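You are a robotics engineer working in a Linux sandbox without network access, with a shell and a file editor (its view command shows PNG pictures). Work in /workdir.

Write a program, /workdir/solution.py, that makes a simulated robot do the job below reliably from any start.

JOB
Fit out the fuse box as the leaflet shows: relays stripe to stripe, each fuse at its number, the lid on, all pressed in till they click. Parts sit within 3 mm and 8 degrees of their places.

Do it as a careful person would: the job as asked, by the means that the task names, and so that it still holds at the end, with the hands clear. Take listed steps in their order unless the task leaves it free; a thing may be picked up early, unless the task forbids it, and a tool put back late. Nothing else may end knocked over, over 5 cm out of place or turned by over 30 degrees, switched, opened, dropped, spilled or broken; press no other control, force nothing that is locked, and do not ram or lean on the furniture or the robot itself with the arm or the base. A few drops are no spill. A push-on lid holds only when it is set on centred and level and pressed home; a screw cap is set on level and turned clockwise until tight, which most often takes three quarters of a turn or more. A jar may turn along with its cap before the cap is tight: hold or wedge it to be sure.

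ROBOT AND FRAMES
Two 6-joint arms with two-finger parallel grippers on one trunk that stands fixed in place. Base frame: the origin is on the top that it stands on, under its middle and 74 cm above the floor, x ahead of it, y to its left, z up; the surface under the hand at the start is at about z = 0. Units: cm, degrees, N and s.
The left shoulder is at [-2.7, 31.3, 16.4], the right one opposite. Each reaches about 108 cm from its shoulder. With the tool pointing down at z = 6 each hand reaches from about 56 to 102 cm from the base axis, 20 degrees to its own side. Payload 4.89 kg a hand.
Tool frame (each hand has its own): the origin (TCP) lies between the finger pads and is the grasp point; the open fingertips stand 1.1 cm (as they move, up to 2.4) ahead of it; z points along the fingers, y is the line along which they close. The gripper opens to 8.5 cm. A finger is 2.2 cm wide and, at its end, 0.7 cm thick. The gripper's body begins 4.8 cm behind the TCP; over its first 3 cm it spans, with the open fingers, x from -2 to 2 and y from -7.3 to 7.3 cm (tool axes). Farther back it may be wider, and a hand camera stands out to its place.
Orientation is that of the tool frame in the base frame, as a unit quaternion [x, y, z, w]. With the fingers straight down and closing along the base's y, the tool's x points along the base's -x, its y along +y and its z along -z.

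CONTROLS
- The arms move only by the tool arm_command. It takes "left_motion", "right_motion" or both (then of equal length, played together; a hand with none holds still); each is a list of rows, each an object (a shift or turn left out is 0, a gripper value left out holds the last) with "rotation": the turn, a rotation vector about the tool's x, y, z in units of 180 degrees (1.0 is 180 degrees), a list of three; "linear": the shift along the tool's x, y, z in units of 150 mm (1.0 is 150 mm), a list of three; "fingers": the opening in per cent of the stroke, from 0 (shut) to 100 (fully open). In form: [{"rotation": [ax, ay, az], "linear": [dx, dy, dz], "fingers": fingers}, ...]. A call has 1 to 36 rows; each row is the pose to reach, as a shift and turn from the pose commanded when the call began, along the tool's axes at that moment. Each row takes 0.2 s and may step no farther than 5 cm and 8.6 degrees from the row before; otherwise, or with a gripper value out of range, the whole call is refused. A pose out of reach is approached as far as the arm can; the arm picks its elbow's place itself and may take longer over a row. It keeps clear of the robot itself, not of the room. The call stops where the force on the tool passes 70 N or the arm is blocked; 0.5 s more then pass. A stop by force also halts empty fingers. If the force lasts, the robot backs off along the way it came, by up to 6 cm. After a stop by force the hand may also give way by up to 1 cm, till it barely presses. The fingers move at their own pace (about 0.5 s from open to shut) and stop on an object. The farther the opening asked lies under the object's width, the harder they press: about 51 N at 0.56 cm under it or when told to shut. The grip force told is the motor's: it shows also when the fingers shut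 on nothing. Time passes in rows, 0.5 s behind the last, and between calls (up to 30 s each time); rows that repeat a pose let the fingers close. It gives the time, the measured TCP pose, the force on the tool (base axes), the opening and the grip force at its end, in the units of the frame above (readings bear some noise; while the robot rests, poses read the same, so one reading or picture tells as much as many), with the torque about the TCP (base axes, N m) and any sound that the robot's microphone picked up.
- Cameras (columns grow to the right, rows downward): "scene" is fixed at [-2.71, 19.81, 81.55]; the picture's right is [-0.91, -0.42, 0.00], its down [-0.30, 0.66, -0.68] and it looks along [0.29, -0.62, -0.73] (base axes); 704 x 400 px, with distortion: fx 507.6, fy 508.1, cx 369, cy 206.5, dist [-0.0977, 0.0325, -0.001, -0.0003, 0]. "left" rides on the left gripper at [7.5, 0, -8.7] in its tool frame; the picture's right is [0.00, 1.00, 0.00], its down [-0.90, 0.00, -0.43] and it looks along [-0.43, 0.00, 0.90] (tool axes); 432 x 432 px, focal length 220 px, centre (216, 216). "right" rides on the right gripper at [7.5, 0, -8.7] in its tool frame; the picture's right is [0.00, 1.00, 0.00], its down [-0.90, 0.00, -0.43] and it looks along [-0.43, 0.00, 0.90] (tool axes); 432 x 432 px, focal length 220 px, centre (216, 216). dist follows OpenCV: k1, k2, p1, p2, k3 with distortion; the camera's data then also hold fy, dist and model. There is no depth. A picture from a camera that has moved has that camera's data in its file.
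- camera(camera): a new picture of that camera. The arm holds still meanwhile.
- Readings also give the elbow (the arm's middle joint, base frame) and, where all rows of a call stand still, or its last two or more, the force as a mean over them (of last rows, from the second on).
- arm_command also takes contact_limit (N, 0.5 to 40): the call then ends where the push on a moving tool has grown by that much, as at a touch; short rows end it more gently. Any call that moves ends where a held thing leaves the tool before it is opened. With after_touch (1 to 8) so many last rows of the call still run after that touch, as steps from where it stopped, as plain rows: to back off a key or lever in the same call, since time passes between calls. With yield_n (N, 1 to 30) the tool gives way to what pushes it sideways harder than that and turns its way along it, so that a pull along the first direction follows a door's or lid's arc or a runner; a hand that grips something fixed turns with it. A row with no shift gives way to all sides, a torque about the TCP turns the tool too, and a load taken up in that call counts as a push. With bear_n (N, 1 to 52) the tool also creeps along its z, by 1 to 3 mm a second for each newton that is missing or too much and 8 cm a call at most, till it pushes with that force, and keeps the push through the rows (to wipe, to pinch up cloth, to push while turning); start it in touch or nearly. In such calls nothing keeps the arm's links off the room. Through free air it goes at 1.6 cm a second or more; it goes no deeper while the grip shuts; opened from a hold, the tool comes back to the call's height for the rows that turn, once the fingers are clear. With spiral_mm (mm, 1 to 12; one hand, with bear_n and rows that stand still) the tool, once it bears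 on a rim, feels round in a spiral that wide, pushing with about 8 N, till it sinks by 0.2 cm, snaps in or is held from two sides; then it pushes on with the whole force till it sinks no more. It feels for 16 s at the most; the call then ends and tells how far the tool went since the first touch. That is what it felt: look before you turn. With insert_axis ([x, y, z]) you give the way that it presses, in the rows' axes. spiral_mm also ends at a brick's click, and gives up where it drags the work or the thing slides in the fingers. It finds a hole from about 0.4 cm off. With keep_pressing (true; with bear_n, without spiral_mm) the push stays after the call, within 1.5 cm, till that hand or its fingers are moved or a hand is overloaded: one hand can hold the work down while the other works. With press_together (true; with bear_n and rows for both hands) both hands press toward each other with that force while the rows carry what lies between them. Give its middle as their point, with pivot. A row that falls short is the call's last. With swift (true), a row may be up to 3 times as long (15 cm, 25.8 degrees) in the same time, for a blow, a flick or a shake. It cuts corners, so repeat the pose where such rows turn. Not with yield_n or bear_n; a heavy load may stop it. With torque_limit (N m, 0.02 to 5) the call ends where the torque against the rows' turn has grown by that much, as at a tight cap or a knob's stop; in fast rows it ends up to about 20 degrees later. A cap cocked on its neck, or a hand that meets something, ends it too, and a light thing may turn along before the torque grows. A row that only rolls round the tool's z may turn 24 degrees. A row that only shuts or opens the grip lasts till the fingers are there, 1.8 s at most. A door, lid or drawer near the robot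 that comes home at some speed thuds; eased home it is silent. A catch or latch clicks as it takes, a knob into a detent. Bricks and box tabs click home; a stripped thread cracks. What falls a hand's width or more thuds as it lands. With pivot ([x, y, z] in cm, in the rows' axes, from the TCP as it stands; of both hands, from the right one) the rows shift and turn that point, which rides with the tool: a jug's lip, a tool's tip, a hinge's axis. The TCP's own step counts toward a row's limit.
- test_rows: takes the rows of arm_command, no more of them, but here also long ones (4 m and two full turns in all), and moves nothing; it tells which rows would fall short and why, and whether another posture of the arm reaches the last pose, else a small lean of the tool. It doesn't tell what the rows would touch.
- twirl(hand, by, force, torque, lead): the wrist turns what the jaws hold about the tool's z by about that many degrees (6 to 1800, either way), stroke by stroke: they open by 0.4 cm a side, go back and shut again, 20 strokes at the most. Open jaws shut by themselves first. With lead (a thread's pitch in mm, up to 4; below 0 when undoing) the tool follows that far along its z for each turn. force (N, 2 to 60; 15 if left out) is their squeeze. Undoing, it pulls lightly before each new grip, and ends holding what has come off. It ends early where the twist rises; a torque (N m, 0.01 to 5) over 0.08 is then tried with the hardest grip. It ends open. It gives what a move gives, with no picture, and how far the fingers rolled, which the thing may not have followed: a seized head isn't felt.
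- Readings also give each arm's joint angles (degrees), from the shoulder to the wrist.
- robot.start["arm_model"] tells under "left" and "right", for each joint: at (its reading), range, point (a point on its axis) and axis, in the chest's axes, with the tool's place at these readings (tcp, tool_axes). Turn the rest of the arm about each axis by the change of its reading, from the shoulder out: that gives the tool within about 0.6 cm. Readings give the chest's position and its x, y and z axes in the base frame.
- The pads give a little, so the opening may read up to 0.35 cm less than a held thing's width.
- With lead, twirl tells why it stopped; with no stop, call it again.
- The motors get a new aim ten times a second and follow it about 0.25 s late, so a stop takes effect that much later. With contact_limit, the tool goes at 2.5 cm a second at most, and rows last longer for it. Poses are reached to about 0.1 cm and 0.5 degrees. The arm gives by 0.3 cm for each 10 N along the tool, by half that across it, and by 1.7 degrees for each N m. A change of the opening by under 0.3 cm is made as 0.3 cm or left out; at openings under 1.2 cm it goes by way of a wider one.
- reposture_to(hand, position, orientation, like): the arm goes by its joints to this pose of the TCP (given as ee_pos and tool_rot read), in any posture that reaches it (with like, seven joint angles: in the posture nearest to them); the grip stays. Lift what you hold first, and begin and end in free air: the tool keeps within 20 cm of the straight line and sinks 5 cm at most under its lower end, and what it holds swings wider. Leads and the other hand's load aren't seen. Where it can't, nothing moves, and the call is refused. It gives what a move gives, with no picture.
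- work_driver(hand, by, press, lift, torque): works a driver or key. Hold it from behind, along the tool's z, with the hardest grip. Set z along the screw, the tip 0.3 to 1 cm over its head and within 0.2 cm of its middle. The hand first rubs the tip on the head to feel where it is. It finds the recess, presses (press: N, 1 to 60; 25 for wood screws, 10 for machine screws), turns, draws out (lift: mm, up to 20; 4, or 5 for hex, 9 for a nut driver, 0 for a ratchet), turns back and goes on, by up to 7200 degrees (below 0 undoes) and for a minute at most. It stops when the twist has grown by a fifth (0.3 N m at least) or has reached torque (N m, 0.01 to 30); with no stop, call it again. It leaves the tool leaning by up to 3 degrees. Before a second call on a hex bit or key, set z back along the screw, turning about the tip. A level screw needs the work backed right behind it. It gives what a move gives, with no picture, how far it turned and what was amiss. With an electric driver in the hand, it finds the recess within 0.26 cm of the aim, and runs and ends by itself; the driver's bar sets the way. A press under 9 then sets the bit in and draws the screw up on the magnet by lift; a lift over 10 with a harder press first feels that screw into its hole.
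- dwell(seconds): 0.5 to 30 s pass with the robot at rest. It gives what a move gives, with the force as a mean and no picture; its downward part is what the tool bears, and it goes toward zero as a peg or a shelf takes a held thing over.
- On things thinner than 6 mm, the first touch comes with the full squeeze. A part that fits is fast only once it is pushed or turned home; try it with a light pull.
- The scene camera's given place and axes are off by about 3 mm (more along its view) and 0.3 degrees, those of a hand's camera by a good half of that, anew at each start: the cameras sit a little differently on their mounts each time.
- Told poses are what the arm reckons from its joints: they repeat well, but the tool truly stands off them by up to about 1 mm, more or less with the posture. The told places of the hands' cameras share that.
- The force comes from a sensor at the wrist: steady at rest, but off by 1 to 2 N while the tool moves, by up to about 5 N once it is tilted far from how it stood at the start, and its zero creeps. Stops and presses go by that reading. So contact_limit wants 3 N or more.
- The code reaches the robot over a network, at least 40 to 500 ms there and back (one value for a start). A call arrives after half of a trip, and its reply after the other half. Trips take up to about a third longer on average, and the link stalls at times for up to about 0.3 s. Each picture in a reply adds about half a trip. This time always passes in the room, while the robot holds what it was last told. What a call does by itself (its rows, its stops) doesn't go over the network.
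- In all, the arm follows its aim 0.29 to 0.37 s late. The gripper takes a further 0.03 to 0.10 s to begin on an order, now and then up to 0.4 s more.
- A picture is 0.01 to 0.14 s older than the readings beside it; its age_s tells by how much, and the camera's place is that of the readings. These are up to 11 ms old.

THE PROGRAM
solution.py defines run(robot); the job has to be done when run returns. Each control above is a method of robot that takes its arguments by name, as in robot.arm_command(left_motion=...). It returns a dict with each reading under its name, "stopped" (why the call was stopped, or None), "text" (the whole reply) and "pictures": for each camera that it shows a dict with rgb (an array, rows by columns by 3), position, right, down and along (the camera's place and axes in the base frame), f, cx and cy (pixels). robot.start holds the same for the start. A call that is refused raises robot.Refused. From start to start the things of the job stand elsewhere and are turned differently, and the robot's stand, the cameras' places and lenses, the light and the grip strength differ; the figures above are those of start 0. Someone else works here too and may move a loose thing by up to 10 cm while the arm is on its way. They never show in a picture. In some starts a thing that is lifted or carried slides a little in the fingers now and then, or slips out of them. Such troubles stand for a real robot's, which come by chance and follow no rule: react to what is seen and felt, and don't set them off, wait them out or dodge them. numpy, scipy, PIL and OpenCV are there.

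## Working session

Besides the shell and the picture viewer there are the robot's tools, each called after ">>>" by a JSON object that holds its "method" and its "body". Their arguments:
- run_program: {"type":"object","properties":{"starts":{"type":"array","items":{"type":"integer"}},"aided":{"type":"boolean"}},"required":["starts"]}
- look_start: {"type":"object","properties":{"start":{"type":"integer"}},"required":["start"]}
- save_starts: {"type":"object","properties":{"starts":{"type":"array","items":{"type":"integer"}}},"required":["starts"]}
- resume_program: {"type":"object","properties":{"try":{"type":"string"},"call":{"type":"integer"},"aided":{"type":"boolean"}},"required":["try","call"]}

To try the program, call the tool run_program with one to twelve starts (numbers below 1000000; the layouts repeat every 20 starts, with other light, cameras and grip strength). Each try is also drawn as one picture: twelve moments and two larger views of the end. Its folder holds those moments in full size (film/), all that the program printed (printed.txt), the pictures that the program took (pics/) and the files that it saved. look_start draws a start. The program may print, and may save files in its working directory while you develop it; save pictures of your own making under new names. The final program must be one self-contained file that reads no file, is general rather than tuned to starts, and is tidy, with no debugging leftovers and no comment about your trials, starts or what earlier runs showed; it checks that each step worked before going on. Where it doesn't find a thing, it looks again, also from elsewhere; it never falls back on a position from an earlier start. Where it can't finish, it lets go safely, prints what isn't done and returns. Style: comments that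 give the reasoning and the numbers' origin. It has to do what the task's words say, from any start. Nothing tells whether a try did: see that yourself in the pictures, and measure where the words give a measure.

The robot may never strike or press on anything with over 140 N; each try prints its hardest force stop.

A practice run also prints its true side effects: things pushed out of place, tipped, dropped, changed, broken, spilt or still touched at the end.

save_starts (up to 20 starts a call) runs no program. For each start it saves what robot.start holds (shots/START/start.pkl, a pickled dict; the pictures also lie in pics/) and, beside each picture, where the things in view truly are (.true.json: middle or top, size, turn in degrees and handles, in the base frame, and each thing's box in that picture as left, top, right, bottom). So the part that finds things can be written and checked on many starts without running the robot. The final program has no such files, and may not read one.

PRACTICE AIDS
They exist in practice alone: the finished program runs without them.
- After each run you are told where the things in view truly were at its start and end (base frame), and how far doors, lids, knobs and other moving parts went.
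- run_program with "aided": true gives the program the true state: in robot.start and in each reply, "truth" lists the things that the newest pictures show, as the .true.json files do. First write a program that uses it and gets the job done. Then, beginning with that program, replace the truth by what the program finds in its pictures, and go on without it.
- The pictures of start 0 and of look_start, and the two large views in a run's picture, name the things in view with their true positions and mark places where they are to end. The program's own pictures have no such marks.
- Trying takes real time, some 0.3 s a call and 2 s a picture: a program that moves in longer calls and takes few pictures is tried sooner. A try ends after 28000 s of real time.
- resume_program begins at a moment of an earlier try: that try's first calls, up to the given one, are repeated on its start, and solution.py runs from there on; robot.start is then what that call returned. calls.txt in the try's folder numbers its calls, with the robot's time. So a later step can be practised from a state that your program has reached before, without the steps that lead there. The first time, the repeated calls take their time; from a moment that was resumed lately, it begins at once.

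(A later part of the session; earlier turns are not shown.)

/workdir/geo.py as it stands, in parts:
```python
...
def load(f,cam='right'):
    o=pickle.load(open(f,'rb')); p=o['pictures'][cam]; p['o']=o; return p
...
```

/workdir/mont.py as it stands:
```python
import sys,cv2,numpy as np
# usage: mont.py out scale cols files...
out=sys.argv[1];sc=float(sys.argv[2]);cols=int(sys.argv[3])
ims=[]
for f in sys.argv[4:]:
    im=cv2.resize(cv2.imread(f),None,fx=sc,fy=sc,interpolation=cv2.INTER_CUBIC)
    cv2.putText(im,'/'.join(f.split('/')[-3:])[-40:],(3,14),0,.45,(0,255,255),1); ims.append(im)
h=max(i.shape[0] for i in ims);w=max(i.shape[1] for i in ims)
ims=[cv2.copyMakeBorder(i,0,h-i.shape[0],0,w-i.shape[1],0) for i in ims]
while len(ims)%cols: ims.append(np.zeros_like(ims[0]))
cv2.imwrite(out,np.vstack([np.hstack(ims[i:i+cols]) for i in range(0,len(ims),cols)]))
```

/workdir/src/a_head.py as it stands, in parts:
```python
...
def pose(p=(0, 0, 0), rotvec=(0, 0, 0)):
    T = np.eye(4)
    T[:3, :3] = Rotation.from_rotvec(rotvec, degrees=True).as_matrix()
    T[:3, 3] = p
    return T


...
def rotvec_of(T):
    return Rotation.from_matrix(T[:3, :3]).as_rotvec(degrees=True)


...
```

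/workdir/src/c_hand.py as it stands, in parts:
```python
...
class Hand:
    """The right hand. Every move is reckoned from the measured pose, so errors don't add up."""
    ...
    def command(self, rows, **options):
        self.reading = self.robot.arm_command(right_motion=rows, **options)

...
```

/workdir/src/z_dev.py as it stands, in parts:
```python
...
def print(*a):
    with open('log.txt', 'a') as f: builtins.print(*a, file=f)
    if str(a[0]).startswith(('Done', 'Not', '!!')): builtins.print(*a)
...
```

```bash
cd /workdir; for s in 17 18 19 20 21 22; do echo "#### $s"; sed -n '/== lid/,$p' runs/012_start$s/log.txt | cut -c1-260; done
```

```text
#### 17
== lid
  plan lid(31.19,-69.62,6.5,87.0|0.91) lean 0 yaws 87 90
  277s n17 [ 31.24 -69.65  11.81] err [ 0.05 -0.03  0.01] F [-0.7, 0.0, 0.3] w 4.47   
  look v23 [ 31.24 -69.65  11.81] 
  close lid(31.22,-69.70,6.5,86.0|0.94)
  281s n5 [ 31.27 -69.69   7.28] err [ 0.05  0.01 -0.02] F [0.2, -0.2, 0.7] w 4.47 ['contact_limit']  
  282s n2 [ 31.28 -69.69   7.29] err [0.01 0.   0.01] F [-0.5, 0.7, 1.6] w 1.61   
  284s n4 [ 31.28 -69.66   9.23] err [ 0.    0.03 -0.06] F [-0.5, -0.1, -0.5] w 1.61   
  287s n12 [ 30.   -45.05  15.88] err [-0.06 -0.04 -0.01] F [-0.4, 0.0, -0.1] w 1.61   
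  289s n4 [ 30.11 -45.02  13.67] err [ 0.05 -0.01 -0.02] F [-0.1, -0.4, -0.6] w 1.61 ['contact_limit']  
  300s n3 [ 30.   -45.09  10.9 ] err [-0.11 -0.07 -2.77] F [-2.1, 0.1, 1.5] w 1.61 ['bear_n'] {'went': [-0.05, -0.05, -0.12], 'heard': 'snap'} STOP : it sank and bears again, or is held from two sides; the commanded pose is now the measured one
  302s n2 [ 30.   -45.09  10.89] err [ 0.    0.   -0.01] F [-0.4, 0.2, 1.0] w 4.52   
  303s n4 [ 29.96 -45.06  15.39] err [-0.04  0.03  0.  ] F [-0.3, 0.1, 0.6] w 4.52   
  look v24 [ 29.96 -45.06  15.39] 
Done: three relays, six fuses and the lid have clicked in.
  306s n4 [ 29.96 -45.06  23.97] err [-0.   -0.   -0.03] F [-0.6, -0.1, 1.4] w 4.52   
#### 18
== lid
  plan lid(29.12,-72.52,6.4,80.0|0.90) lean 0 yaws 80 90
  298s n17 [ 29.2  -72.52  11.75] err [ 0.08 -0.    0.03] F [-0.5, 0.3, 0.6] w 4.47   
  look v23 [ 29.2  -72.52  11.75] 
  close lid(29.20,-72.69,6.4,81.0|0.94)
  302s n5 [ 29.2  -72.65   7.15] err [-0.    0.04 -0.07] F [0.6, 0.5, 0.7] w 4.47 ['contact_limit']  
  303s n2 [ 29.2  -72.64   7.16] err [0.   0.01 0.01] F [0.9, 1.8, 2.0] w 1.6   
  305s n4 [ 29.19 -72.69   9.17] err [-0.01 -0.05  0.01] F [-0.5, 0.8, -0.9] w 1.6   
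  308s n12 [ 29.78 -44.89  15.92] err [-0.12  0.02  0.16] F [0.1, 0.6, -0.5] w 1.6   
  310s n5 [ 29.9  -44.98  13.54] err [ 0.   -0.07 -0.02] F [-0.6, 0.5, -0.4] w 1.6 ['contact_limit']  
  320s n3 [ 29.91 -45.07  10.77] err [ 0.01 -0.09 -2.77] F [0.7, 0.3, 2.3] w 1.6 ['bear_n'] {'went': [-0.01, -0.04, -0.11], 'heard': 'snap'} STOP : it sank and bears again, or is held from two sides; the commanded pose is now the measured one
  322s n2 [ 29.91 -45.06  10.77] err [0.   0.01 0.  ] F [-0.1, 0.5, 0.6] w 4.47   
  323s n4 [ 29.92 -45.03  15.24] err [ 0.01  0.03 -0.03] F [0.3, 0.9, 0.2] w 4.47   
  look v24 [ 29.92 -45.03  15.24] 
Done: three relays, six fuses and the lid have clicked in.
  325s n4 [ 29.93 -45.06  23.93] err [ 0.01 -0.03 -0.07] F [0.3, 0.7, 0.6] w 4.47   
#### 19
== lid
  plan lid(28.52,-67.14,6.6,84.0|0.95) lean 0 yaws 84 90
  278s n16 [ 28.49 -67.1   11.97] err [-0.03  0.04  0.09] F [0.1, 0.8, -0.9] w 4.48   
  look v23 [ 28.49 -67.1   11.97] 
  close lid(28.51,-67.22,6.6,84.0|0.95)
  281s n5 [ 28.52 -67.21   7.3 ] err [ 0.01  0.01 -0.08] F [0.0, -0.5, 0.5] w 4.48 ['contact_limit']  
  283s n2 [ 28.52 -67.21   7.32] err [0.   0.   0.02] F [0.2, -0.5, -0.1] w 1.61   
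  284s n4 [ 28.56 -67.22   9.32] err [ 0.04 -0.01  0.  ] F [-0.2, 0.4, -2.0] w 1.61   
  287s n10 [ 30.08 -45.04  16.01] err [ 0.03 -0.08  0.09] F [-0.5, 0.1, -1.8] w 1.61   
  289s n4 [ 30.06 -44.94  13.71] err [ 0.01  0.02 -0.01] F [-0.4, -0.2, -1.2] w 1.61 ['contact_limit']  
  309s n3 [ 30.17 -45.03  11.  ] err [ 0.11 -0.09 -2.71] F [-19.8, 0.2, 9.8] w 1.65 ['bear_n'] {'went': [0.13, -0.03, -0.03]} 
!! no click
  311s n5 [ 30.55 -45.05  13.56] err [ 0.38 -0.02 -0.24] F [-0.6, -0.2, -2.2] w 1.61   
  312s n3 [ 30.04 -44.95  13.74] err [-0.01  0.01  0.02] F [-0.3, -0.5, -1.8] w 1.61 ['contact_limit']  
  332s n3 [ 29.89 -45.1   11.02] err [-0.15 -0.15 -2.72] F [9.6, 2.2, 5.2] w 1.61 ['bear_n'] {'went': [-0.12, -0.09, -0.01]} 
!! no click
  334s n5 [ 29.62 -45.17  13.59] err [-0.27 -0.07 -0.23] F [-0.5, -0.8, -2.5] w 1.61   
  336s n3 [ 30.08 -44.94  13.71] err [ 0.03  0.02 -0.01] F [-0.4, -0.9, -1.7] w 1.61 ['contact_limit']  
  355s n3 [ 30.12 -45.08  11.01] err [ 0.04 -0.14 -2.7 ] F [-7.3, 1.8, 7.1] w 1.61 ['bear_n'] {'went': [0.06, -0.07, 0.0]} 
!! no click
  357s n4 [ 30.22 -45.1   13.57] err [ 0.1  -0.02 -0.24] F [-0.9, -0.5, -2.5] w 1.61   
  358s n3 [ 30.04 -44.95  13.73] err [-0.01  0.01  0.01] F [-0.4, -0.4, -2.2] w 1.61 ['contact_limit']  
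  378s n3 [ 30.05 -45.06  10.99] err [ 0.01 -0.11 -2.74] F [-2.0, 4.8, 8.7] w 1.61 ['bear_n'] {'went': [-0.04, -0.03, -0.01]} 
!! no click
  380s n4 [ 29.96 -45.09  13.5 ] err [-0.09 -0.03 -0.29] F [-0.5, -0.3, -2.7] w 1.61   
Not done: the lid didn't click in
  381s n3 [ 29.95 -45.07  18.04] err [-0.01  0.02  0.04] F [-0.7, -0.1, -2.5] w 1.61   
  look v24 [ 29.95 -45.07  18.04] 
  383s n3 [ 29.95 -45.16  23.96] err [-0.   -0.09 -0.04] F [0.1, -0.7, -2.4] w 1.61   
#### 20
== lid
  plan lid(31.17,-71.92,6.5,90.0|0.86) lean 0 yaws 90 90
  326s n18 [ 31.2  -71.94  11.81] err [ 0.03 -0.02  0.01] F [-0.5, 0.2, 0.0] w 4.48   
  look v23 [ 31.2  -71.94  11.81] 
  close lid(31.20,-72.03,6.5,90.0|0.93)
  331s n5 [ 31.17 -71.99   7.27] err [-0.03  0.04 -0.03] F [-0.2, 0.1, 0.3] w 4.48 ['contact_limit']  
  332s n2 [ 31.17 -71.99   7.29] err [0.   0.   0.02] F [-0.3, -0.5, -0.1] w 1.6   
  334s n4 [ 31.18 -72.     9.28] err [ 0.01 -0.01 -0.01] F [-0.2, -0.1, -2.0] w 1.6   
  338s n12 [ 29.87 -45.09  15.96] err [-0.14 -0.05  0.07] F [0.2, -0.2, -1.1] w 1.6   
  340s n4 [ 30.   -45.06  13.69] err [-0.01 -0.02 -0.  ] F [-0.1, -0.1, -1.1] w 1.6 ['contact_limit']  
  351s n3 [ 29.99 -45.06  10.87] err [-0.01  0.   -2.82] F [-3.1, 1.3, 3.3] w 1.6 ['bear_n'] {'went': [-0.02, 0.03, -0.13], 'heard': 'snap'} STOP : it sank and bears again, or is held from two sides; the commanded pose is now the measured one
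  352s n2 [ 30.   -45.06  10.87] err [0.01 0.   0.  ] F [-0.2, 0.4, -0.1] w 4.51   
  354s n4 [ 29.98 -45.04  15.35] err [-0.02  0.02 -0.02] F [-0.3, -0.1, -0.2] w 4.51   
  look v24 [ 29.98 -45.04  15.35] 
Done: three relays, six fuses and the lid have clicked in.
  357s n4 [ 29.99 -45.07  24.02] err [ 0.01 -0.03  0.02] F [0.0, 0.2, 0.1] w 4.51   
#### 21
== lid
  plan lid(29.54,-69.86,6.4,110.0|0.95) lean 0 yaws -70 -90
  285s n15 [ 29.49 -69.83  11.74] err [-0.05  0.03  0.02] F [-0.4, 0.2, 0.3] w 4.49   
  look v23 [ 29.49 -69.83  11.74] 
  close lid(29.63,-69.79,6.4,110.0|0.96)
  289s n5 [ 29.65 -69.82   7.23] err [ 0.02 -0.03  0.01] F [0.0, 0.1, 0.8] w 4.49 ['contact_limit']  
  291s n2 [ 29.65 -69.82   7.25] err [0.   0.   0.02] F [-0.2, 0.1, 2.5] w 1.61   
  293s n4 [ 29.64 -69.83   9.2 ] err [-0.01 -0.01 -0.05] F [-0.3, -0.2, -1.5] w 1.61   
  296s n12 [ 29.91 -44.96  15.89] err [-0.    0.03  0.04] F [-0.5, -0.2, -0.3] w 1.61   
  298s n4 [ 29.94 -45.    13.67] err [ 0.03 -0.01  0.02] F [-0.9, 0.1, -0.7] w 1.61 ['contact_limit']  
  318s n3 [ 29.9  -44.86  10.95] err [-0.04  0.14 -2.72] F [1.3, -0.5, 5.1] w 1.61 ['bear_n'] {'went': [-0.05, 0.15, -0.02]} 
!! no click
  319s n4 [ 29.83 -44.81  13.46] err [-0.07  0.05 -0.29] F [-0.1, 0.2, -1.4] w 1.61   
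  321s n3 [ 29.97 -45.01  13.67] err [ 0.06 -0.02  0.02] F [-0.3, 1.0, -1.0] w 1.61 ['contact_limit']  
  340s n3 [ 29.94 -44.86  10.95] err [-0.03  0.15 -2.72] F [2.7, -2.7, 5.1] w 1.61 ['bear_n'] {'went': [-0.04, 0.15, -0.02]} 
!! no click
  342s n5 [ 29.86 -44.7   13.48] err [-0.08  0.16 -0.27] F [0.2, 0.3, -2.1] w 1.61   
  344s n3 [ 29.93 -45.04  13.62] err [ 0.02 -0.05 -0.03] F [0.0, 0.4, -1.3] w 1.61 ['contact_limit']  
  364s n3 [ 29.96 -44.86  10.9 ] err [ 0.03  0.18 -2.72] F [4.2, -0.3, 5.3] w 1.65 ['bear_n'] {'went': [0.0, 0.13, -0.03]} 
!! no click
  365s n4 [ 29.89 -44.78  13.43] err [-0.07  0.08 -0.27] F [-0.3, -0.1, -1.4] w 1.61   
  367s n3 [ 29.86 -45.07  13.66] err [-0.05 -0.08  0.01] F [0.1, -0.5, -0.6] w 1.61 ['contact_limit']  
  387s n3 [ 29.96 -44.89  10.93] err [ 0.1   0.18 -2.73] F [1.3, -1.7, 6.9] w 1.61 ['bear_n'] {'went': [0.04, 0.04, 0.0]} 
!! no click
  389s n5 [ 29.88 -44.85  13.47] err [-0.08  0.04 -0.26] F [0.2, -0.1, -2.3] w 1.61   
Not done: the lid didn't click in
  390s n3 [ 29.85 -44.86  18.  ] err [-0.03 -0.01  0.  ] F [0.3, -0.2, -1.6] w 1.61   
  look v24 [ 29.85 -44.86  18.  ] 
  392s n3 [ 29.87 -44.85  24.  ] err [0.02 0.01 0.  ] F [0.1, 0.6, -1.4] w 1.61   
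#### 22
== lid
  plan lid(32.33,-67.52,6.5,90.0|0.92) lean 0 yaws -90 -90
  289s n18 [ 32.34 -67.51  11.81] err [0.01 0.01 0.01] F [0.1, 0.1, 0.6] w 4.48   
  look v23 [ 32.34 -67.51  11.81] 
  close lid(32.36,-67.44,6.5,90.0|0.94)
  292s n5 [ 32.35 -67.49   7.31] err [-0.01 -0.05  0.01] F [-0.1, 0.2, 0.9] w 4.48 ['contact_limit']  
  294s n2 [ 32.34 -67.49   7.31] err [-0.01  0.    0.  ] F [-0.4, 0.0, 0.3] w 1.59   
  296s n4 [ 32.32 -67.46   9.31] err [-0.02  0.03  0.  ] F [-0.3, -0.2, -1.6] w 1.59   
  297s n10 [ 31.86 -63.04  16.81] err [  1.91 -18.06   0.9 ] F [0.0, -0.8, -0.1] w 0.0   STOP : the held thing left the tool; the commanded pose is now the measured one
Not done: the lid slipped out of the fingers
  298s n2 [ 31.87 -62.99  18.02] err [0.01 0.05 0.02] F [-0.6, 0.3, -0.1] w 0.0   
  look v24 [ 31.87 -62.99  18.02] 
  300s n3 [ 31.85 -63.    23.99] err [-0.02 -0.01 -0.01] F [-0.2, 0.2, -0.1] w 0.0   
```

```bash
cd /workdir && for s in 17 18 19 20 21 22; do echo "#### $s"; grep -h -e survey runs/012_start$s/log.txt | cut -c1-90; sed '/== lid/,$d' runs/012_start$s/log.txt | grep -B1 -e bear_n | grep -v '^--' | awk '{printf "%s", (NR%2? $1" -> ": $0"\n")}' | sed -e "s/\['bear_n'\]//; s/STOP.*//" | cut -c1-170; done
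```

```text
#### 17
survey ['40', '20', '60', '30', '70', '50'] [ 30.06 -45.03   4.3 ] 0.25 ['fuse 40(16.95,-2
54s ->   60s n3 [ 33.86 -39.62   7.53] err [-0.08  0.04 -2.76] F [-0.3, -1.4, 3.5] w 2.81  {'went': [-0.11, 0.05, -1.07], 'heard': 'snap'} 
80s ->   86s n3 [ 33.81 -44.99   7.51] err [-0.12  0.02 -2.8 ] F [0.6, -0.7, 2.4] w 2.81  {'went': [-0.14, 0.03, -1.08], 'heard': 'snap'} 
104s ->   111s n3 [ 33.77 -50.41   7.49] err [-0.16  0.05 -2.74] F [-0.8, -0.8, 1.4] w 2.81  {'went': [0.0, 0.02, -0.82], 'heard': 'snap'} 
130s ->   141s n3 [ 28.74 -38.26   6.97] err [-0.19  0.01 -2.81] F [-0.4, -3.3, 4.3] w 0.91  {'went': [-0.12, 0.02, -0.99], 'heard': 'snap'} 
159s ->   168s n3 [ 28.08 -40.95   7.26] err [-0.1   0.06 -2.74] F [0.1, -1.9, 3.7] w 0.91  {'went': [-0.09, 0.0, -0.92], 'heard': 'snap'} 
186s ->   192s n3 [ 28.07 -43.67   7.32] err [-0.14 -0.01 -2.72] F [-0.2, -1.1, 2.4] w 0.91  {'went': [-0.08, -0.03, -0.92], 'heard': 'snap'} 
210s ->   219s n3 [ 28.15 -46.35   7.3 ] err [-0.11  0.05 -2.78] F [-0.7, -1.0, 2.3] w 0.91  {'went': [-0.09, 0.03, -0.98], 'heard': 'snap'} 
237s ->   244s n3 [ 28.14 -49.06   7.28] err [-0.17 -0.01 -2.86] F [-0.5, -1.1, 2.4] w 0.91  {'went': [-0.08, -0.01, -0.95], 'heard': 'snap'} 
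263s ->   269s n3 [ 28.16 -51.77   7.29] err [-0.03  0.04 -2.81] F [-2.1, -1.1, 1.6] w 0.91  {'went': [-0.03, 0.04, -0.87], 'heard': 'snap'} 
#### 18
survey ['40', '20', '60', '30', '70', '50'] [ 29.9  -44.97   4.22] -0.0 ['fuse 60(23.08,-2
50s ->   69s n3 [ 33.66 -39.73   7.89] err [-0.09 -0.21 -2.31] F [8.8, 7.4, 4.9] w 2.79  {'went': [-0.05, -0.13, -0.3]} 
72s ->   83s n3 [ 33.79 -39.77   7.53] err [ 0.05 -0.19 -2.7 ] F [-0.9, 1.6, 1.9] w 2.79  {'went': [0.09, -0.15, -0.7], 'heard': 'snap'} 
101s ->   112s n3 [ 33.61 -45.02   7.38] err [-0.1  -0.03 -2.82] F [-1.4, 1.4, 1.8] w 2.79  {'went': [-0.04, -0.04, -0.78], 'heard': 'snap'} 
128s ->   144s n3 [ 33.83 -50.39   7.51] err [ 0.07  0.02 -2.76] F [-1.1, -0.3, 2.8] w 2.79  {'went': [0.12, 0.0, -0.72], 'heard': 'snap'} 
161s ->   172s n3 [ 28.76 -38.37   6.95] err [ 0.11 -0.11 -2.81] F [-3.4, 2.0, 2.4] w 0.92  {'went': [0.09, -0.12, -0.9], 'heard': 'snap'} 
189s ->   196s n3 [ 27.99 -40.94   7.22] err [-0.02  0.03 -2.8 ] F [-0.9, 0.2, 2.4] w 0.92  {'went': [-0.04, -0.02, -0.9], 'heard': 'snap'} 
212s ->   221s n3 [ 28.02 -43.65   7.15] err [-0.03 -0.02 -2.81] F [-0.4, 0.7, 2.7] w 0.92  {'went': [-0.06, -0.02, -0.93], 'heard': 'snap'} 
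238s ->   246s n3 [ 28.08 -46.35   7.22] err [-0.08 -0.08 -2.8 ] F [-1.0, 0.4, 2.3] w 0.92  {'went': [-0.04, -0.02, -0.94], 'heard': 'snap'} 
262s ->   269s n3 [ 28.05 -49.03   7.15] err [ 0.01 -0.02 -2.8 ] F [-0.3, 0.2, 2.1] w 0.92  {'went': [-0.02, -0.03, -0.88], 'heard': 'snap'} 
286s ->   291s n3 [ 28.1  -51.72   7.2 ] err [ 0.06 -0.02 -2.76] F [-2.5, 1.9, 3.4] w 0.92  {'went': [0.0, 0.0, -0.86], 'heard': 'snap'} 
#### 19
survey ['40', '20', '60', '30', '70', '50'] [ 30.05 -44.97   4.38] -0.25 ['fuse 70(23.30,-
53s ->   64s n3 [ 33.87 -39.73   7.64] err [-0.09 -0.09 -2.73] F [-0.3, 0.6, 2.0] w 2.8  {'went': [-0.03, -0.09, -0.76], 'heard': 'snap'} 
83s ->   93s n3 [ 33.71 -44.96   7.57] err [-0.15  0.07 -2.77] F [0.0, -0.8, 1.6] w 2.8  {'went': [-0.07, 0.07, -0.7], 'heard': 'snap'} 
111s ->   117s n3 [ 33.89 -50.42   7.54] err [ 0.   -0.01 -2.76] F [-1.2, -1.0, 0.4] w 2.8  {'went': [0.05, 0.01, -0.71], 'heard': 'snap'} 
136s ->   149s n3 [ 28.79 -38.23   7.03] err [-0.06 -0.02 -2.91] F [-2.4, -1.0, 0.2] w 0.91  {'went': [-0.06, -0.01, -0.97], 'heard': 'snap'} 
167s ->   174s n3 [ 28.13 -40.97   7.35] err [-0.12 -0.07 -2.78] F [0.5, -1.0, 0.8] w 0.91  {'went': [-0.07, -0.05, -0.96], 'heard': 'snap'} 
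192s ->   198s n3 [ 28.16 -43.71   7.31] err [ 0.02 -0.08 -2.79] F [-0.8, -0.4, 1.8] w 0.91  {'went': [0.0, -0.04, -0.88], 'heard': 'snap'} 
216s ->   222s n3 [ 28.11 -46.37   7.35] err [-0.01 -0.06 -2.75] F [-1.2, -0.2, 1.4] w 0.91  {'went': [-0.01, -0.03, -0.79], 'heard': 'snap'} 
240s ->   246s n3 [ 28.09 -49.07   7.33] err [ 0.   -0.06 -2.76] F [-1.4, -0.6, 1.0] w 0.91  {'went': [-0.02, 0.0, -0.88], 'heard': 'snap'} 
264s ->   270s n3 [ 28.16 -51.79   7.39] err [-0.01 -0.05 -2.81] F [-0.6, -0.5, 1.8] w 0.91  {'went': [-0.01, -0.06, -0.78], 'heard': 'snap'} 
#### 20
survey ['40', '20', '60', '30', '70', '50'] [ 30.01 -45.08   4.3 ] -0.0 ['fuse 70(23.14,-2
59s ->   70s n3 [ 33.94 -39.84   7.97] err [ 0.14 -0.18 -2.38] F [0.4, 0.0, 1.5] w 2.8  {'went': [0.12, -0.19, -0.7]} 
74s ->   84s n3 [ 33.79 -39.73   7.89] err [ 0.   -0.04 -2.43] F [0.5, 0.4, 1.4] w 2.8  {'went': [-0.02, -0.06, -0.78], 'heard': 'snap'} 
106s ->   113s n3 [ 33.79 -45.05   7.52] err [-0.11  0.07 -2.76] F [0.3, -0.1, 1.0] w 2.8  {'went': [0.01, 0.02, -0.75], 'heard': 'snap'} 
134s ->   145s n3 [ 33.71 -50.48   7.55] err [-0.19  0.06 -2.76] F [1.6, -0.9, -6.2] w 2.8  {'went': [-0.06, 0.01, -0.7], 'heard': 'snap'} 
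167s ->   174s n3 [ 28.91 -38.28   7.  ] err [ 0.07  0.05 -2.86] F [0.3, -0.5, 2.9] w 0.92  {'went': [0.07, 0.01, -0.91], 'heard': 'snap'} 
196s ->   202s n3 [ 28.13 -40.99   7.26] err [-0.03  0.06 -2.85] F [0.0, -0.3, 2.4] w 0.92  {'went': [-0.04, 0.01, -0.91], 'heard': 'snap'} 
223s ->   232s n3 [ 28.12 -43.69   7.25] err [-0.13  0.01 -2.78] F [-0.8, -0.4, 3.0] w 0.92  {'went': [-0.08, 0.04, -0.97], 'heard': 'snap'} 
254s ->   259s n3 [ 28.12 -46.4    7.25] err [-0.06  0.09 -2.8 ] F [-0.9, 0.7, 3.0] w 0.92  {'went': [-0.02, 0.03, -0.83], 'heard': 'snap'} 
281s ->   286s n3 [ 28.15 -49.1    7.28] err [-0.02  0.07 -2.75] F [-0.5, 0.3, 1.8] w 0.92  {'went': [-0.01, 0.01, -0.86], 'heard': 'snap'} 
308s ->   316s n3 [ 28.18 -51.8    7.29] err [-0.03 -0.03 -2.82] F [-0.3, -0.2, 1.5] w 0.92  {'went': [-0.06, -0.03, -0.89], 'heard': 'snap'} 
#### 21
survey ['40', '20', '60', '30', '70', '50'] [ 29.91 -44.96   4.22] -0.0 ['fuse 40(16.94,-2
56s ->   65s n3 [ 33.64 -39.49   7.49] err [-0.1   0.12 -2.77] F [-0.6, 0.8, 1.8] w 2.79  {'went': [-0.02, 0.1, -0.79], 'heard': 'snap'} 
85s ->   92s n3 [ 33.79 -45.     7.46] err [ 0.04 -0.04 -2.81] F [0.7, 0.5, 2.9] w 2.79  {'went': [0.08, -0.03, -0.75], 'heard': 'snap'} 
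112s ->   122s n3 [ 33.7  -50.36   7.48] err [-0.03  0.02 -2.81] F [0.6, -1.6, 0.9] w 2.79  {'went': [-0.05, 0.04, -0.78], 'heard': 'snap'} 
142s ->   151s n3 [ 28.85 -38.22   6.95] err [ 0.08 -0.05 -2.83] F [-1.1, 0.9, 4.2] w 0.92  {'went': [0.05, -0.02, -0.9], 'heard': 'snap'} 
170s ->   177s n3 [ 28.07 -40.93   7.23] err [-0.02 -0.02 -2.82] F [-0.1, 0.3, 2.0] w 0.92  {'went': [-0.01, -0.05, -0.57], 'heard': 'snap'} 
196s ->   201s n3 [ 28.08 -43.59   7.15] err [-0.03 -0.01 -2.83] F [-0.1, -0.2, 2.5] w 0.92  {'went': [-0.01, -0.01, -0.87], 'heard': 'snap'} 
220s ->   226s n3 [ 28.06 -46.31   7.21] err [ 0.06  0.03 -2.84] F [-0.6, -0.1, 2.1] w 0.92  {'went': [0.02, -0.02, -0.86], 'heard': 'snap'} 
245s ->   251s n3 [ 28.07 -49.04   7.17] err [-0.03  0.02 -2.78] F [-0.7, 0.7, 2.8] w 0.92  {'went': [-0.01, 0.0, -0.85], 'heard': 'snap'} 
271s ->   277s n3 [ 28.09 -51.7    7.2 ] err [ 0.11 -0.08 -2.77] F [-0.6, 0.1, 1.6] w 0.92  {'went': [0.08, -0.01, -0.9], 'heard': 'snap'} 
#### 22
survey ['40', '20', '60', '30', '70', '50'] [ 29.95 -44.93   4.3 ] 0.25 ['fuse 60(22.97,-2
54s ->   65s n3 [ 33.94 -39.48   7.83] err [ 0.21  0.09 -2.49] F [0.2, -0.5, -0.7] w 2.81  {'went': [0.2, 0.08, -0.45]} 
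68s ->   78s n3 [ 33.84 -39.44   7.59] err [ 0.09  0.11 -2.68] F [-1.3, 0.4, 1.9] w 2.81  {'went': [0.14, 0.11, -0.73], 'heard': 'snap'} 
98s ->   104s n3 [ 33.7  -44.95   7.47] err [-0.09 -0.04 -2.73] F [0.2, 0.6, 2.9] w 2.81  {'went': [-0.14, -0.01, -1.08], 'heard': 'snap'} 
122s ->   132s n3 [ 33.63 -50.34   7.52] err [-0.2   0.03 -2.75] F [0.9, 0.4, 1.3] w 2.81  {'went': [-0.09, 0.0, -0.68], 'heard': 'snap'} 
151s ->   157s n3 [ 28.68 -38.21   6.95] err [-0.03 -0.02 -2.93] F [-2.1, 0.5, 2.6] w 0.92  {'went': [0.01, -0.05, -0.82], 'heard': 'snap'} 
176s ->   181s n3 [ 27.99 -40.89   7.3 ] err [-0.09 -0.05 -2.76] F [-0.6, 0.1, 1.8] w 0.92  {'went': [-0.03, -0.01, -0.84], 'heard': 'snap'} 
199s ->   204s n3 [ 28.08 -43.61   7.27] err [-0.09 -0.06 -2.81] F [-0.8, 0.1, 1.9] w 0.92  {'went': [-0.04, 0.01, -0.91], 'heard': 'snap'} 
224s ->   230s n3 [ 28.05 -46.31   7.2 ] err [-0.06  0.   -2.82] F [-0.2, 0.8, 2.2] w 0.92  {'went': [-0.02, -0.02, -0.79], 'heard': 'snap'} 
248s ->   253s n3 [ 28.   -48.99   7.28] err [-0.04  0.   -2.8 ] F [0.1, -0.7, 1.3] w 0.92  {'went': [-0.01, -0.01, -0.87], 'heard': 'snap'} 
273s ->   280s n3 [ 28.08 -51.69   7.32] err [-0.08 -0.03 -2.78] F [-0.5, -0.2, 1.4] w 0.92  {'went': [-0.06, -0.03, -0.94], 'heard': 'snap'} 
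```

```bash
cd /workdir && grep -l leaflet shots/*/pics/*.true.json shots/*/*.true.json 2>/dev/null | while read f; do python3 -c "
import json,sys
d=json.load(open('$f')); d=d if isinstance(d,list) else d.get('things',d)
print('$f',[ (t) for t in (d if isinstance(d,list) else d.items()) if 'leaflet' in str(t)][0].__repr__()[:150])"; done; tail -12 runs/012_start19/calls.txt | cut -c1-150; grep -n "spiral\|bear" runs/012_start22/calls.txt | head -2 | cut -c1-200; sed -n 20,36p runs/012_start22/calls.txt | cut -c1-150;  R=runs/012_start18; python3 mont.py /tmp/m.png 1 3 $R/v01.png $R/v02.png $R/v04.png $R/v06.png $R/v22.png $R/v24.png
```

```text
shots/0/pics/000_left.true.json {'name': 'leaflet', 'centre': [50.1, -45.0, 13.3], 'size': [42.0, 19.3, 26.5], 'yaw': -90.0, 'tilt': 0, 'foot_top_z': [0.0, 26.5], 'box': [0, 119, 128
shots/0/pics/000_right.true.json {'name': 'leaflet', 'centre': [50.1, -45.0, 13.3], 'size': [42.0, 19.3, 26.5], 'yaw': -90.0, 'tilt': 0, 'foot_top_z': [0.0, 26.5], 'box': [272, 219, 4
shots/0/pics/000_scene.true.json {'name': 'leaflet', 'centre': [50.1, -45.0, 13.3], 'size': [42.0, 19.3, 26.5], 'yaw': -90.0, 'tilt': 0, 'foot_top_z': [0.0, 26.5], 'box': [161, 36, 35
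shots/10/pics/000_left.true.json {'name': 'leaflet', 'centre': [50.1, -44.6, 13.3], 'size': [42.0, 19.3, 26.5], 'yaw': -90.0, 'tilt': 0, 'foot_top_z': [0.0, 26.5], 'box': [0, 116, 126
shots/10/pics/000_right.true.json {'name': 'leaflet', 'centre': [50.1, -44.6, 13.3], 'size': [42.0, 19.3, 26.5], 'yaw': -90.0, 'tilt': 0, 'foot_top_z': [0.0, 26.5], 'box': [275, 219, 4
shots/10/pics/000_scene.true.json {'name': 'leaflet', 'centre': [50.1, -44.6, 13.3], 'size': [42.0, 19.3, 26.5], 'yaw': -90.0, 'tilt': 0, 'foot_top_z': [0.0, 26.5], 'box': [84, 144, 25
shots/13/pics/000_left.true.json {'name': 'leaflet', 'centre': [50.1, -45.0, 13.3], 'size': [42.0, 19.3, 26.5], 'yaw': -90.0, 'tilt': 0, 'foot_top_z': [0.0, 26.5], 'box': [0, 122, 141
shots/13/pics/000_right.true.json {'name': 'leaflet', 'centre': [50.1, -45.0, 13.3], 'size': [42.0, 19.3, 26.5], 'yaw': -90.0, 'tilt': 0, 'foot_top_z': [0.0, 26.5], 'box': [269, 205, 4
shots/13/pics/000_scene.true.json {'name': 'leaflet', 'centre': [50.1, -45.0, 13.3], 'size': [42.0, 19.3, 26.5], 'yaw': -90.0, 'tilt': 0, 'foot_top_z': [0.0, 26.5], 'box': [154, 90, 29
shots/14/pics/000_left.true.json {'name': 'leaflet', 'centre': [50.0, -46.2, 13.3], 'size': [42.0, 19.3, 26.5], 'yaw': -91.0, 'tilt': 0, 'foot_top_z': [0.0, 26.5], 'box': [0, 114, 90,
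shots/14/pics/000_right.true.json {'name': 'leaflet', 'centre': [50.0, -46.2, 13.3], 'size': [42.0, 19.3, 26.5], 'yaw': -91.0, 'tilt': 0, 'foot_top_z': [0.0, 26.5], 'box': [262, 204, 4
shots/14/pics/000_scene.true.json {'name': 'leaflet', 'centre': [50.0, -46.2, 13.3], 'size': [42.0, 19.3, 26.5], 'yaw': -91.0, 'tilt': 0, 'foot_top_z': [0.0, 26.5], 'box': [190, 15, 37
shots/17/pics/000_left.true.json {'name': 'leaflet', 'centre': [50.1, -45.0, 13.3], 'size': [42.0, 19.3, 26.5], 'yaw': -90.0, 'tilt': 0, 'foot_top_z': [0.0, 26.5], 'box': [0, 171, 123
shots/17/pics/000_right.true.json {'name': 'leaflet', 'centre': [50.1, -45.0, 13.3], 'size': [42.0, 19.3, 26.5], 'yaw': -90.0, 'tilt': 0, 'foot_top_z': [0.0, 26.5], 'box': [213, 135, 4
shots/17/pics/000_scene.true.json {'name': 'leaflet', 'centre': [50.1, -45.0, 13.3], 'size': [42.0, 19.3, 26.5], 'yaw': -90.0, 'tilt': 0, 'foot_top_z': [0.0, 26.5], 'box': [160, 53, 35
shots/19/pics/000_left.true.json {'name': 'leaflet', 'centre': [50.0, -45.2, 13.3], 'size': [42.0, 19.3, 26.5], 'yaw': -91.0, 'tilt': 0, 'foot_top_z': [0.0, 26.5], 'box': [0, 119, 125
shots/19/pics/000_right.true.json {'name': 'leaflet', 'centre': [50.0, -45.2, 13.3], 'size': [42.0, 19.3, 26.5], 'yaw': -91.0, 'tilt': 0, 'foot_top_z': [0.0, 26.5], 'box': [256, 268, 4
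shots/19/pics/000_scene.true.json {'name': 'leaflet', 'centre': [50.0, -45.2, 13.3], 'size': [42.0, 19.3, 26.5], 'yaw': -91.0, 'tilt': 0, 'foot_top_z': [0.0, 26.5], 'box': [123, 149, 2
shots/6/pics/000_left.true.json {'name': 'leaflet', 'centre': [50.1, -45.0, 13.3], 'size': [42.0, 19.3, 26.5], 'yaw': -90.0, 'tilt': 0, 'foot_top_z': [0.0, 26.5], 'box': [0, 115, 108
shots/6/pics/000_right.true.json {'name': 'leaflet', 'centre': [50.1, -45.0, 13.3], 'size': [42.0, 19.3, 26.5], 'yaw': -90.0, 'tilt': 0, 'foot_top_z': [0.0, 26.5], 'box': [0, 179, 412
shots/6/pics/000_scene.true.json {'name': 'leaflet', 'centre': [50.1, -45.0, 13.3], 'size': [42.0, 19.3, 26.5], 'yaw': -90.0, 'tilt': 0, 'foot_top_z': [0.0, 26.5], 'box': [242, 19, 43
133 312.3 s arm_command
134 332.2 s arm_command
135 334.1 s arm_command
136 335.6 s arm_command
137 355.3 s arm_command
138 356.9 s arm_command
139 358.4 s arm_command
140 377.9 s arm_command
141 379.5 s arm_command
142 381.0 s arm_command
143 381.3 s camera
144 382.8 s arm_command
20 54.0 s arm_command
21 64.7 s arm_command
22 66.5 s arm_command
23 67.9 s arm_command
24 78.3 s arm_command
25 79.8 s arm_command
26 81.5 s arm_command
27 81.8 s camera
28 82.3 s test_rows
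29 86.0 s arm_command
30 86.2 s camera
31 89.6 s arm_command
32 91.0 s arm_command
33 92.7 s arm_command
34 96.4 s arm_command
35 97.8 s arm_command
36 104.0 s arm_command
```

View /tmp/m.png

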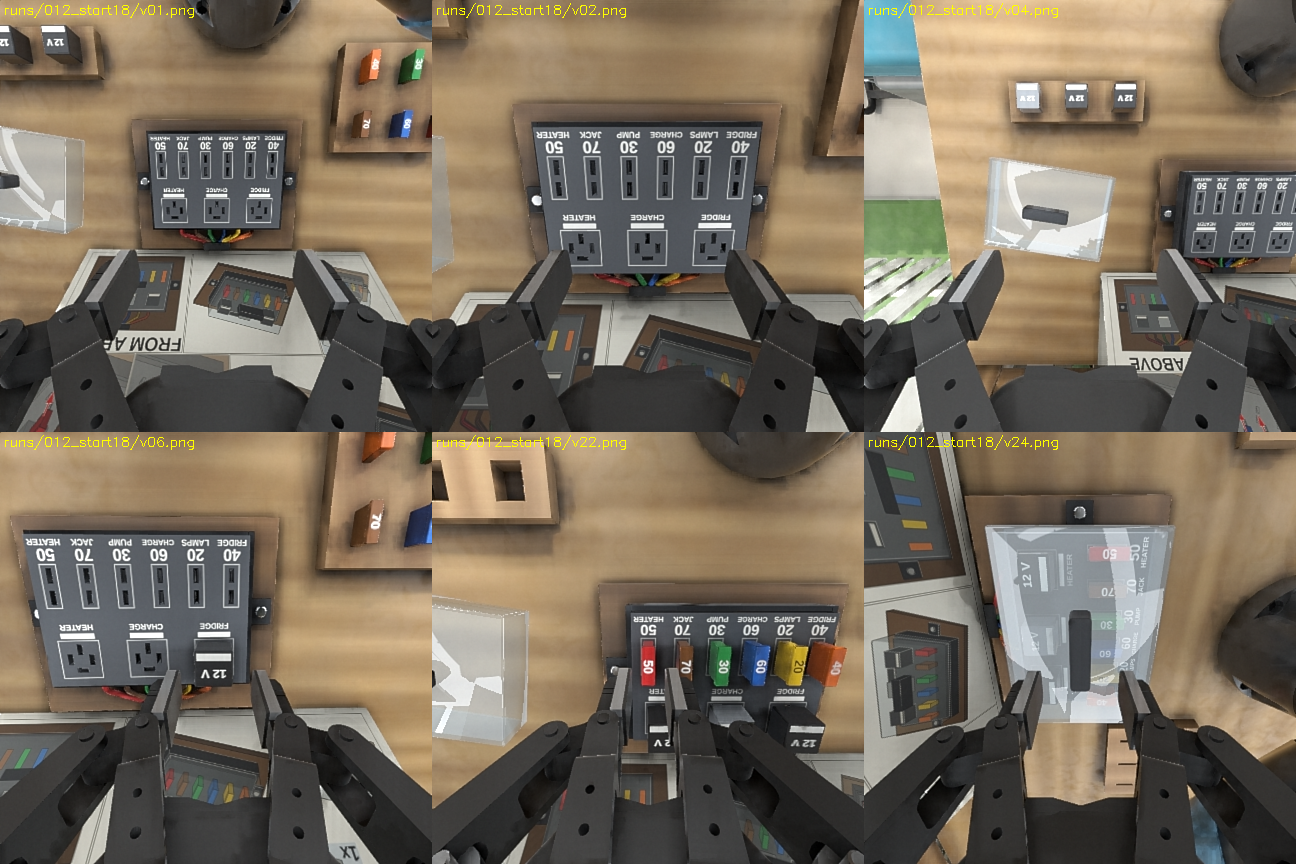

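```bash
cd /workdir && cat > src/x_exp.py <<'E'
def run(robot):
    robot.start.setdefault("arm_model", {"right": {"point": [[6, -42, 0]]}})
    hand = Hand(robot)
    def show(tag):
        r = hand.reading; print(tag, r['clock'], hand.pose[:3, 3].round(2), rotvec_of(hand.pose).round(1), r['right_ft_force'], r['right_width'], r.get('heard'), (r['stopped'] or '')[:150], [l for l in r['text'].split('\n') if not l.startswith(('left', 'right_', 'chest', 'head', 'clock', 'right j', 'heard', 'stopped'))])
    show('start')
    down = hand.pose[:3, :3].T @ (0, 0, -1)
    try:
        hand.command([{"linear": [0, 0, 0]}] * 5, bear_n=45, insert_axis=down.tolist())
    except robot.Refused as e:
        print('refused', e)
        hand.command([{"linear": [0, 0, 0]}] * 5, bear_n=45)
    show('push')
    hand.reading = robot.dwell(seconds=0.5); show('dwell')
E
cat src/a_head.py src/b_vision.py src/c_hand.py src/x_exp.py > solution.py
```

```text
(no output)
```

>>> {"method": "resume_program", "body": {"try": "012_start22", "call": 20}}

```text
start 22: the program ran to its end; ended at 57 s after 2 calls; force stops 0; side effects: fb relay is still touched; picture: runs/013_start22/film.png
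truly, at the start (base frame, cm): orange fuse middle [16.9, -27.3, 2.3], turned -90.0 degrees; yellow fuse middle [16.9, -17.7, 2.3], turned -90.0 degrees; blue fuse middle [23.1, -22.5, 2.3], turned -90.0 degrees; green fuse middle [16.9, -22.5, 2.3], turned -90.0 degrees; brown fuse middle [23.1, -27.3, 2.3], turned -90.0 degrees; red fuse middle [23.1, -17.7, 2.3], turned -90.0 degrees; black relay middle [14.5, -62.5, 2.6], turned -90.0 degrees; grey relay middle [14.5, -74.5, 2.6], turned -90.0 degrees; black relay middle [14.5, -68.5, 2.6], turned -90.0 degrees; fuse box lid middle [32.4, -67.6, 3.3], turned -91.0 degrees; ball mast middle [26.5, 3.0, 5.3], turned -90.0 degrees; brass finial middle [27.5, 10.0, 2.1], turned -90.0 degrees; vane arrow middle [35.0, 19.5, 2.5], turned -90.0 degrees; vane bearing middle [18.5, 3.0, 0.5], turned -90.0 degrees; east arm middle [27.9, 24.2, 4.3], turned -90.0 degrees; compass cover middle [20.0, 10.0, 0.6], turned -90.0 degrees
truly, at the end (base frame, cm): yellow fuse middle [16.9, -17.7, 2.3], turned -90.0 degrees; blue fuse middle [23.1, -22.5, 2.3], turned -90.0 degrees; green fuse middle [16.9, -22.5, 2.3], turned -90.0 degrees; brown fuse middle [23.1, -27.3, 2.3], turned -90.0 degrees; red fuse middle [23.1, -17.7, 2.3], turned -90.0 degrees; black relay middle [33.5, -39.6, 5.6], turned -90.0 degrees; leaflet middle [50.1, -45.0, 13.3], turned -90.0 degrees; ball mast middle [26.5, 3.0, 5.3], turned -90.0 degrees; brass finial middle [27.5, 10.0, 2.1], turned -90.0 degrees; vane arrow middle [35.0, 19.5, 2.5], turned -90.0 degrees; vane bearing middle [18.5, 3.0, 0.5], turned -90.0 degrees; east arm middle [27.9, 24.2, 4.3], turned -90.0 degrees; compass cover middle [20.0, 10.0, 0.6], turned -90.0 degrees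; west arm middle [22.3, 23.3, 4.3], turned -90.0 degrees
start 54.0 [ 33.73 -39.57  10.34] [   0.2 -169.8   -0. ] [-0.4, -0.1, 0.5] 2.81 None  []
push 55.9 [ 33.72 -39.55   7.98] [   0.2 -169.4   -0.2] [-5.5, 1.8, 22.5] 2.81 None  []
dwell 57.2 [ 33.72 -39.55   7.98] [   0.2 -169.4   -0.2] [-5.3, 1.7, 22.6] 2.81 None  []
```

>>> {"method": "resume_program", "body": {"try": "012_start19", "call": 130}}

```text
start 19: the program ran to its end; ended at 292 s after 2 calls; force stops 0; side effects: fb lid is still touched; picture: runs/014_start19/film.png
truly, at the start (base frame, cm): orange fuse middle [16.9, -27.3, 2.3], turned -90.0 degrees; yellow fuse middle [16.9, -17.7, 2.3], turned -90.0 degrees; blue fuse middle [23.1, -22.5, 2.3], turned -90.0 degrees; green fuse middle [16.9, -22.5, 2.3], turned -90.0 degrees; brown fuse middle [23.1, -27.3, 2.3], turned -90.0 degrees; red fuse middle [23.1, -17.7, 2.3], turned -90.0 degrees; black relay middle [14.5, -62.5, 2.6], turned -90.0 degrees; grey relay middle [14.5, -74.5, 2.6], turned -90.0 degrees; black relay middle [14.5, -68.5, 2.6], turned -90.0 degrees; fuse box lid middle [28.5, -67.1, 3.3], turned -96.0 degrees; ball mast middle [26.5, 3.0, 5.3], turned -90.0 degrees; brass finial middle [27.5, 10.0, 2.1], turned -90.0 degrees; vane arrow middle [35.0, 19.5, 2.5], turned -90.0 degrees; vane bearing middle [18.5, 3.0, 0.5], turned -90.0 degrees; leaflet middle [50.0, -45.2, 13.3], turned -91.0 degrees
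truly, at the end (base frame, cm): orange fuse middle [27.8, -38.2, 4.9], turned -90.0 degrees; yellow fuse middle [27.8, -40.9, 4.9], turned -90.0 degrees; blue fuse middle [27.8, -43.6, 4.9], turned -90.0 degrees; green fuse middle [27.8, -46.3, 4.9], turned -90.0 degrees; brown fuse middle [27.8, -49.0, 4.9], turned -90.0 degrees; red fuse middle [27.8, -51.8, 4.9], turned -90.0 degrees; black relay middle [33.5, -39.6, 5.2], turned -90.0 degrees; grey relay middle [33.5, -45.0, 5.2], turned -91.0 degrees; black relay middle [33.5, -50.4, 5.2], turned -91.0 degrees; fuse box lid middle [30.0, -45.0, 7.0], turned -90.0 degrees; leaflet middle [50.0, -45.2, 13.3], turned -91.0 degrees; ball mast middle [26.5, 3.0, 5.3], turned -90.0 degrees; brass finial middle [27.5, 10.0, 2.1], turned -90.0 degrees; vane arrow middle [35.0, 19.5, 2.5], turned -90.0 degrees; vane bearing middle [18.5, 3.0, 0.5], turned -90.0 degrees
start 289.3 [ 30.05 -44.95  13.7 ] [-126.7  127.6    0. ] [-0.4, -0.2, -1.2] 1.61 None  []
push 291.2 [ 30.06 -45.    11.04] [ 126.9 -127.6    0.2] [-1.6, -1.2, 8.6] 1.61 None  []
dwell 292.4 [ 30.07 -45.    11.04] [ 126.9 -127.6    0.2] [-1.0, -2.0, 7.1] 1.61 None  []
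```

```bash
cd /workdir && sed -i 's/\] \* 5, bear_n=45/] * 20, bear_n=45/' src/x_exp.py && cat src/a_head.py src/b_vision.py src/c_hand.py src/x_exp.py > solution.py
```

```text
(no output)
```

>>> {"method": "resume_program", "body": {"try": "012_start22", "call": 20}}

```text
start 22: the program ran to its end; ended at 60 s after 2 calls; force stops 0; side effects: fb relay is still touched; picture: runs/015_start22/film.png
truly, at the start (base frame, cm): orange fuse middle [16.9, -27.3, 2.3], turned -90.0 degrees; yellow fuse middle [16.9, -17.7, 2.3], turned -90.0 degrees; blue fuse middle [23.1, -22.5, 2.3], turned -90.0 degrees; green fuse middle [16.9, -22.5, 2.3], turned -90.0 degrees; brown fuse middle [23.1, -27.3, 2.3], turned -90.0 degrees; red fuse middle [23.1, -17.7, 2.3], turned -90.0 degrees; black relay middle [14.5, -62.5, 2.6], turned -90.0 degrees; grey relay middle [14.5, -74.5, 2.6], turned -90.0 degrees; black relay middle [14.5, -68.5, 2.6], turned -90.0 degrees; fuse box lid middle [32.4, -67.6, 3.3], turned -91.0 degrees; ball mast middle [26.5, 3.0, 5.3], turned -90.0 degrees; brass finial middle [27.5, 10.0, 2.1], turned -90.0 degrees; vane arrow middle [35.0, 19.5, 2.5], turned -90.0 degrees; vane bearing middle [18.5, 3.0, 0.5], turned -90.0 degrees; east arm middle [27.9, 24.2, 4.3], turned -90.0 degrees; compass cover middle [20.0, 10.0, 0.6], turned -90.0 degrees
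truly, at the end (base frame, cm): yellow fuse middle [16.9, -17.7, 2.3], turned -90.0 degrees; blue fuse middle [23.1, -22.5, 2.3], turned -90.0 degrees; green fuse middle [16.9, -22.5, 2.3], turned -90.0 degrees; brown fuse middle [23.1, -27.3, 2.3], turned -90.0 degrees; red fuse middle [23.1, -17.7, 2.3], turned -90.0 degrees; black relay middle [33.5, -39.6, 5.2], turned -90.0 degrees; leaflet middle [50.1, -45.0, 13.3], turned -90.0 degrees; ball mast middle [26.5, 3.0, 5.3], turned -90.0 degrees; brass finial middle [27.5, 10.0, 2.1], turned -90.0 degrees; vane arrow middle [35.0, 19.5, 2.5], turned -90.0 degrees; vane bearing middle [18.5, 3.0, 0.5], turned -90.0 degrees; east arm middle [27.9, 24.2, 4.3], turned -90.0 degrees; compass cover middle [20.0, 10.0, 0.6], turned -90.0 degrees; west arm middle [22.3, 23.3, 4.3], turned -90.0 degrees
start 54.0 [ 33.73 -39.57  10.34] [   0.2 -169.8   -0. ] [-0.4, -0.1, 0.5] 2.81 None  []
push 58.9 [ 33.72 -39.54   7.52] [   0.2 -169.6   -0. ] [-13.2, 3.2, 45.7] 2.81 snap  []
dwell 60.2 [ 33.72 -39.54   7.52] [   0.2 -169.6   -0. ] [-13.2, 3.5, 45.7] 2.81 None  []
```

>>> {"method": "resume_program", "body": {"try": "012_start19", "call": 130}}

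```text
start 19: the program ran to its end; ended at 295 s after 2 calls; force stops 0; side effects: fb lid is still touched; picture: runs/016_start19/film.png
truly, at the start (base frame, cm): orange fuse middle [16.9, -27.3, 2.3], turned -90.0 degrees; yellow fuse middle [16.9, -17.7, 2.3], turned -90.0 degrees; blue fuse middle [23.1, -22.5, 2.3], turned -90.0 degrees; green fuse middle [16.9, -22.5, 2.3], turned -90.0 degrees; brown fuse middle [23.1, -27.3, 2.3], turned -90.0 degrees; red fuse middle [23.1, -17.7, 2.3], turned -90.0 degrees; black relay middle [14.5, -62.5, 2.6], turned -90.0 degrees; grey relay middle [14.5, -74.5, 2.6], turned -90.0 degrees; black relay middle [14.5, -68.5, 2.6], turned -90.0 degrees; fuse box lid middle [28.5, -67.1, 3.3], turned -96.0 degrees; ball mast middle [26.5, 3.0, 5.3], turned -90.0 degrees; brass finial middle [27.5, 10.0, 2.1], turned -90.0 degrees; vane arrow middle [35.0, 19.5, 2.5], turned -90.0 degrees; vane bearing middle [18.5, 3.0, 0.5], turned -90.0 degrees; leaflet middle [50.0, -45.2, 13.3], turned -91.0 degrees
truly, at the end (base frame, cm): orange fuse middle [27.8, -38.2, 4.9], turned -90.0 degrees; yellow fuse middle [27.8, -40.9, 4.9], turned -90.0 degrees; blue fuse middle [27.8, -43.6, 4.9], turned -90.0 degrees; green fuse middle [27.8, -46.3, 4.9], turned -90.0 degrees; brown fuse middle [27.8, -49.0, 4.9], turned -90.0 degrees; red fuse middle [27.8, -51.8, 4.9], turned -90.0 degrees; black relay middle [33.5, -39.6, 5.2], turned -90.0 degrees; grey relay middle [33.5, -45.0, 5.2], turned -91.0 degrees; black relay middle [33.5, -50.4, 5.2], turned -91.0 degrees; fuse box lid middle [30.0, -45.0, 6.9], turned -90.0 degrees; leaflet middle [50.0, -45.2, 13.3], turned -91.0 degrees; ball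 mast middle [26.5, 3.0, 5.3], turned -90.0 degrees; brass finial middle [27.5, 10.0, 2.1], turned -90.0 degrees; vane arrow middle [35.0, 19.5, 2.5], turned -90.0 degrees; vane bearing middle [18.5, 3.0, 0.5], turned -90.0 degrees
start 289.3 [ 30.05 -44.95  13.7 ] [-126.7  127.6    0. ] [-0.4, -0.2, -1.2] 1.61 None  []
push 294.2 [ 30.05 -45.05  10.92] [ 126.7 -127.4    0.2] [-14.4, 3.8, 45.5] 1.61 snap  []
dwell 295.4 [ 30.05 -45.05  10.91] [ 126.7 -127.4    0.2] [-14.3, 3.7, 45.3] 1.61 None  []
```

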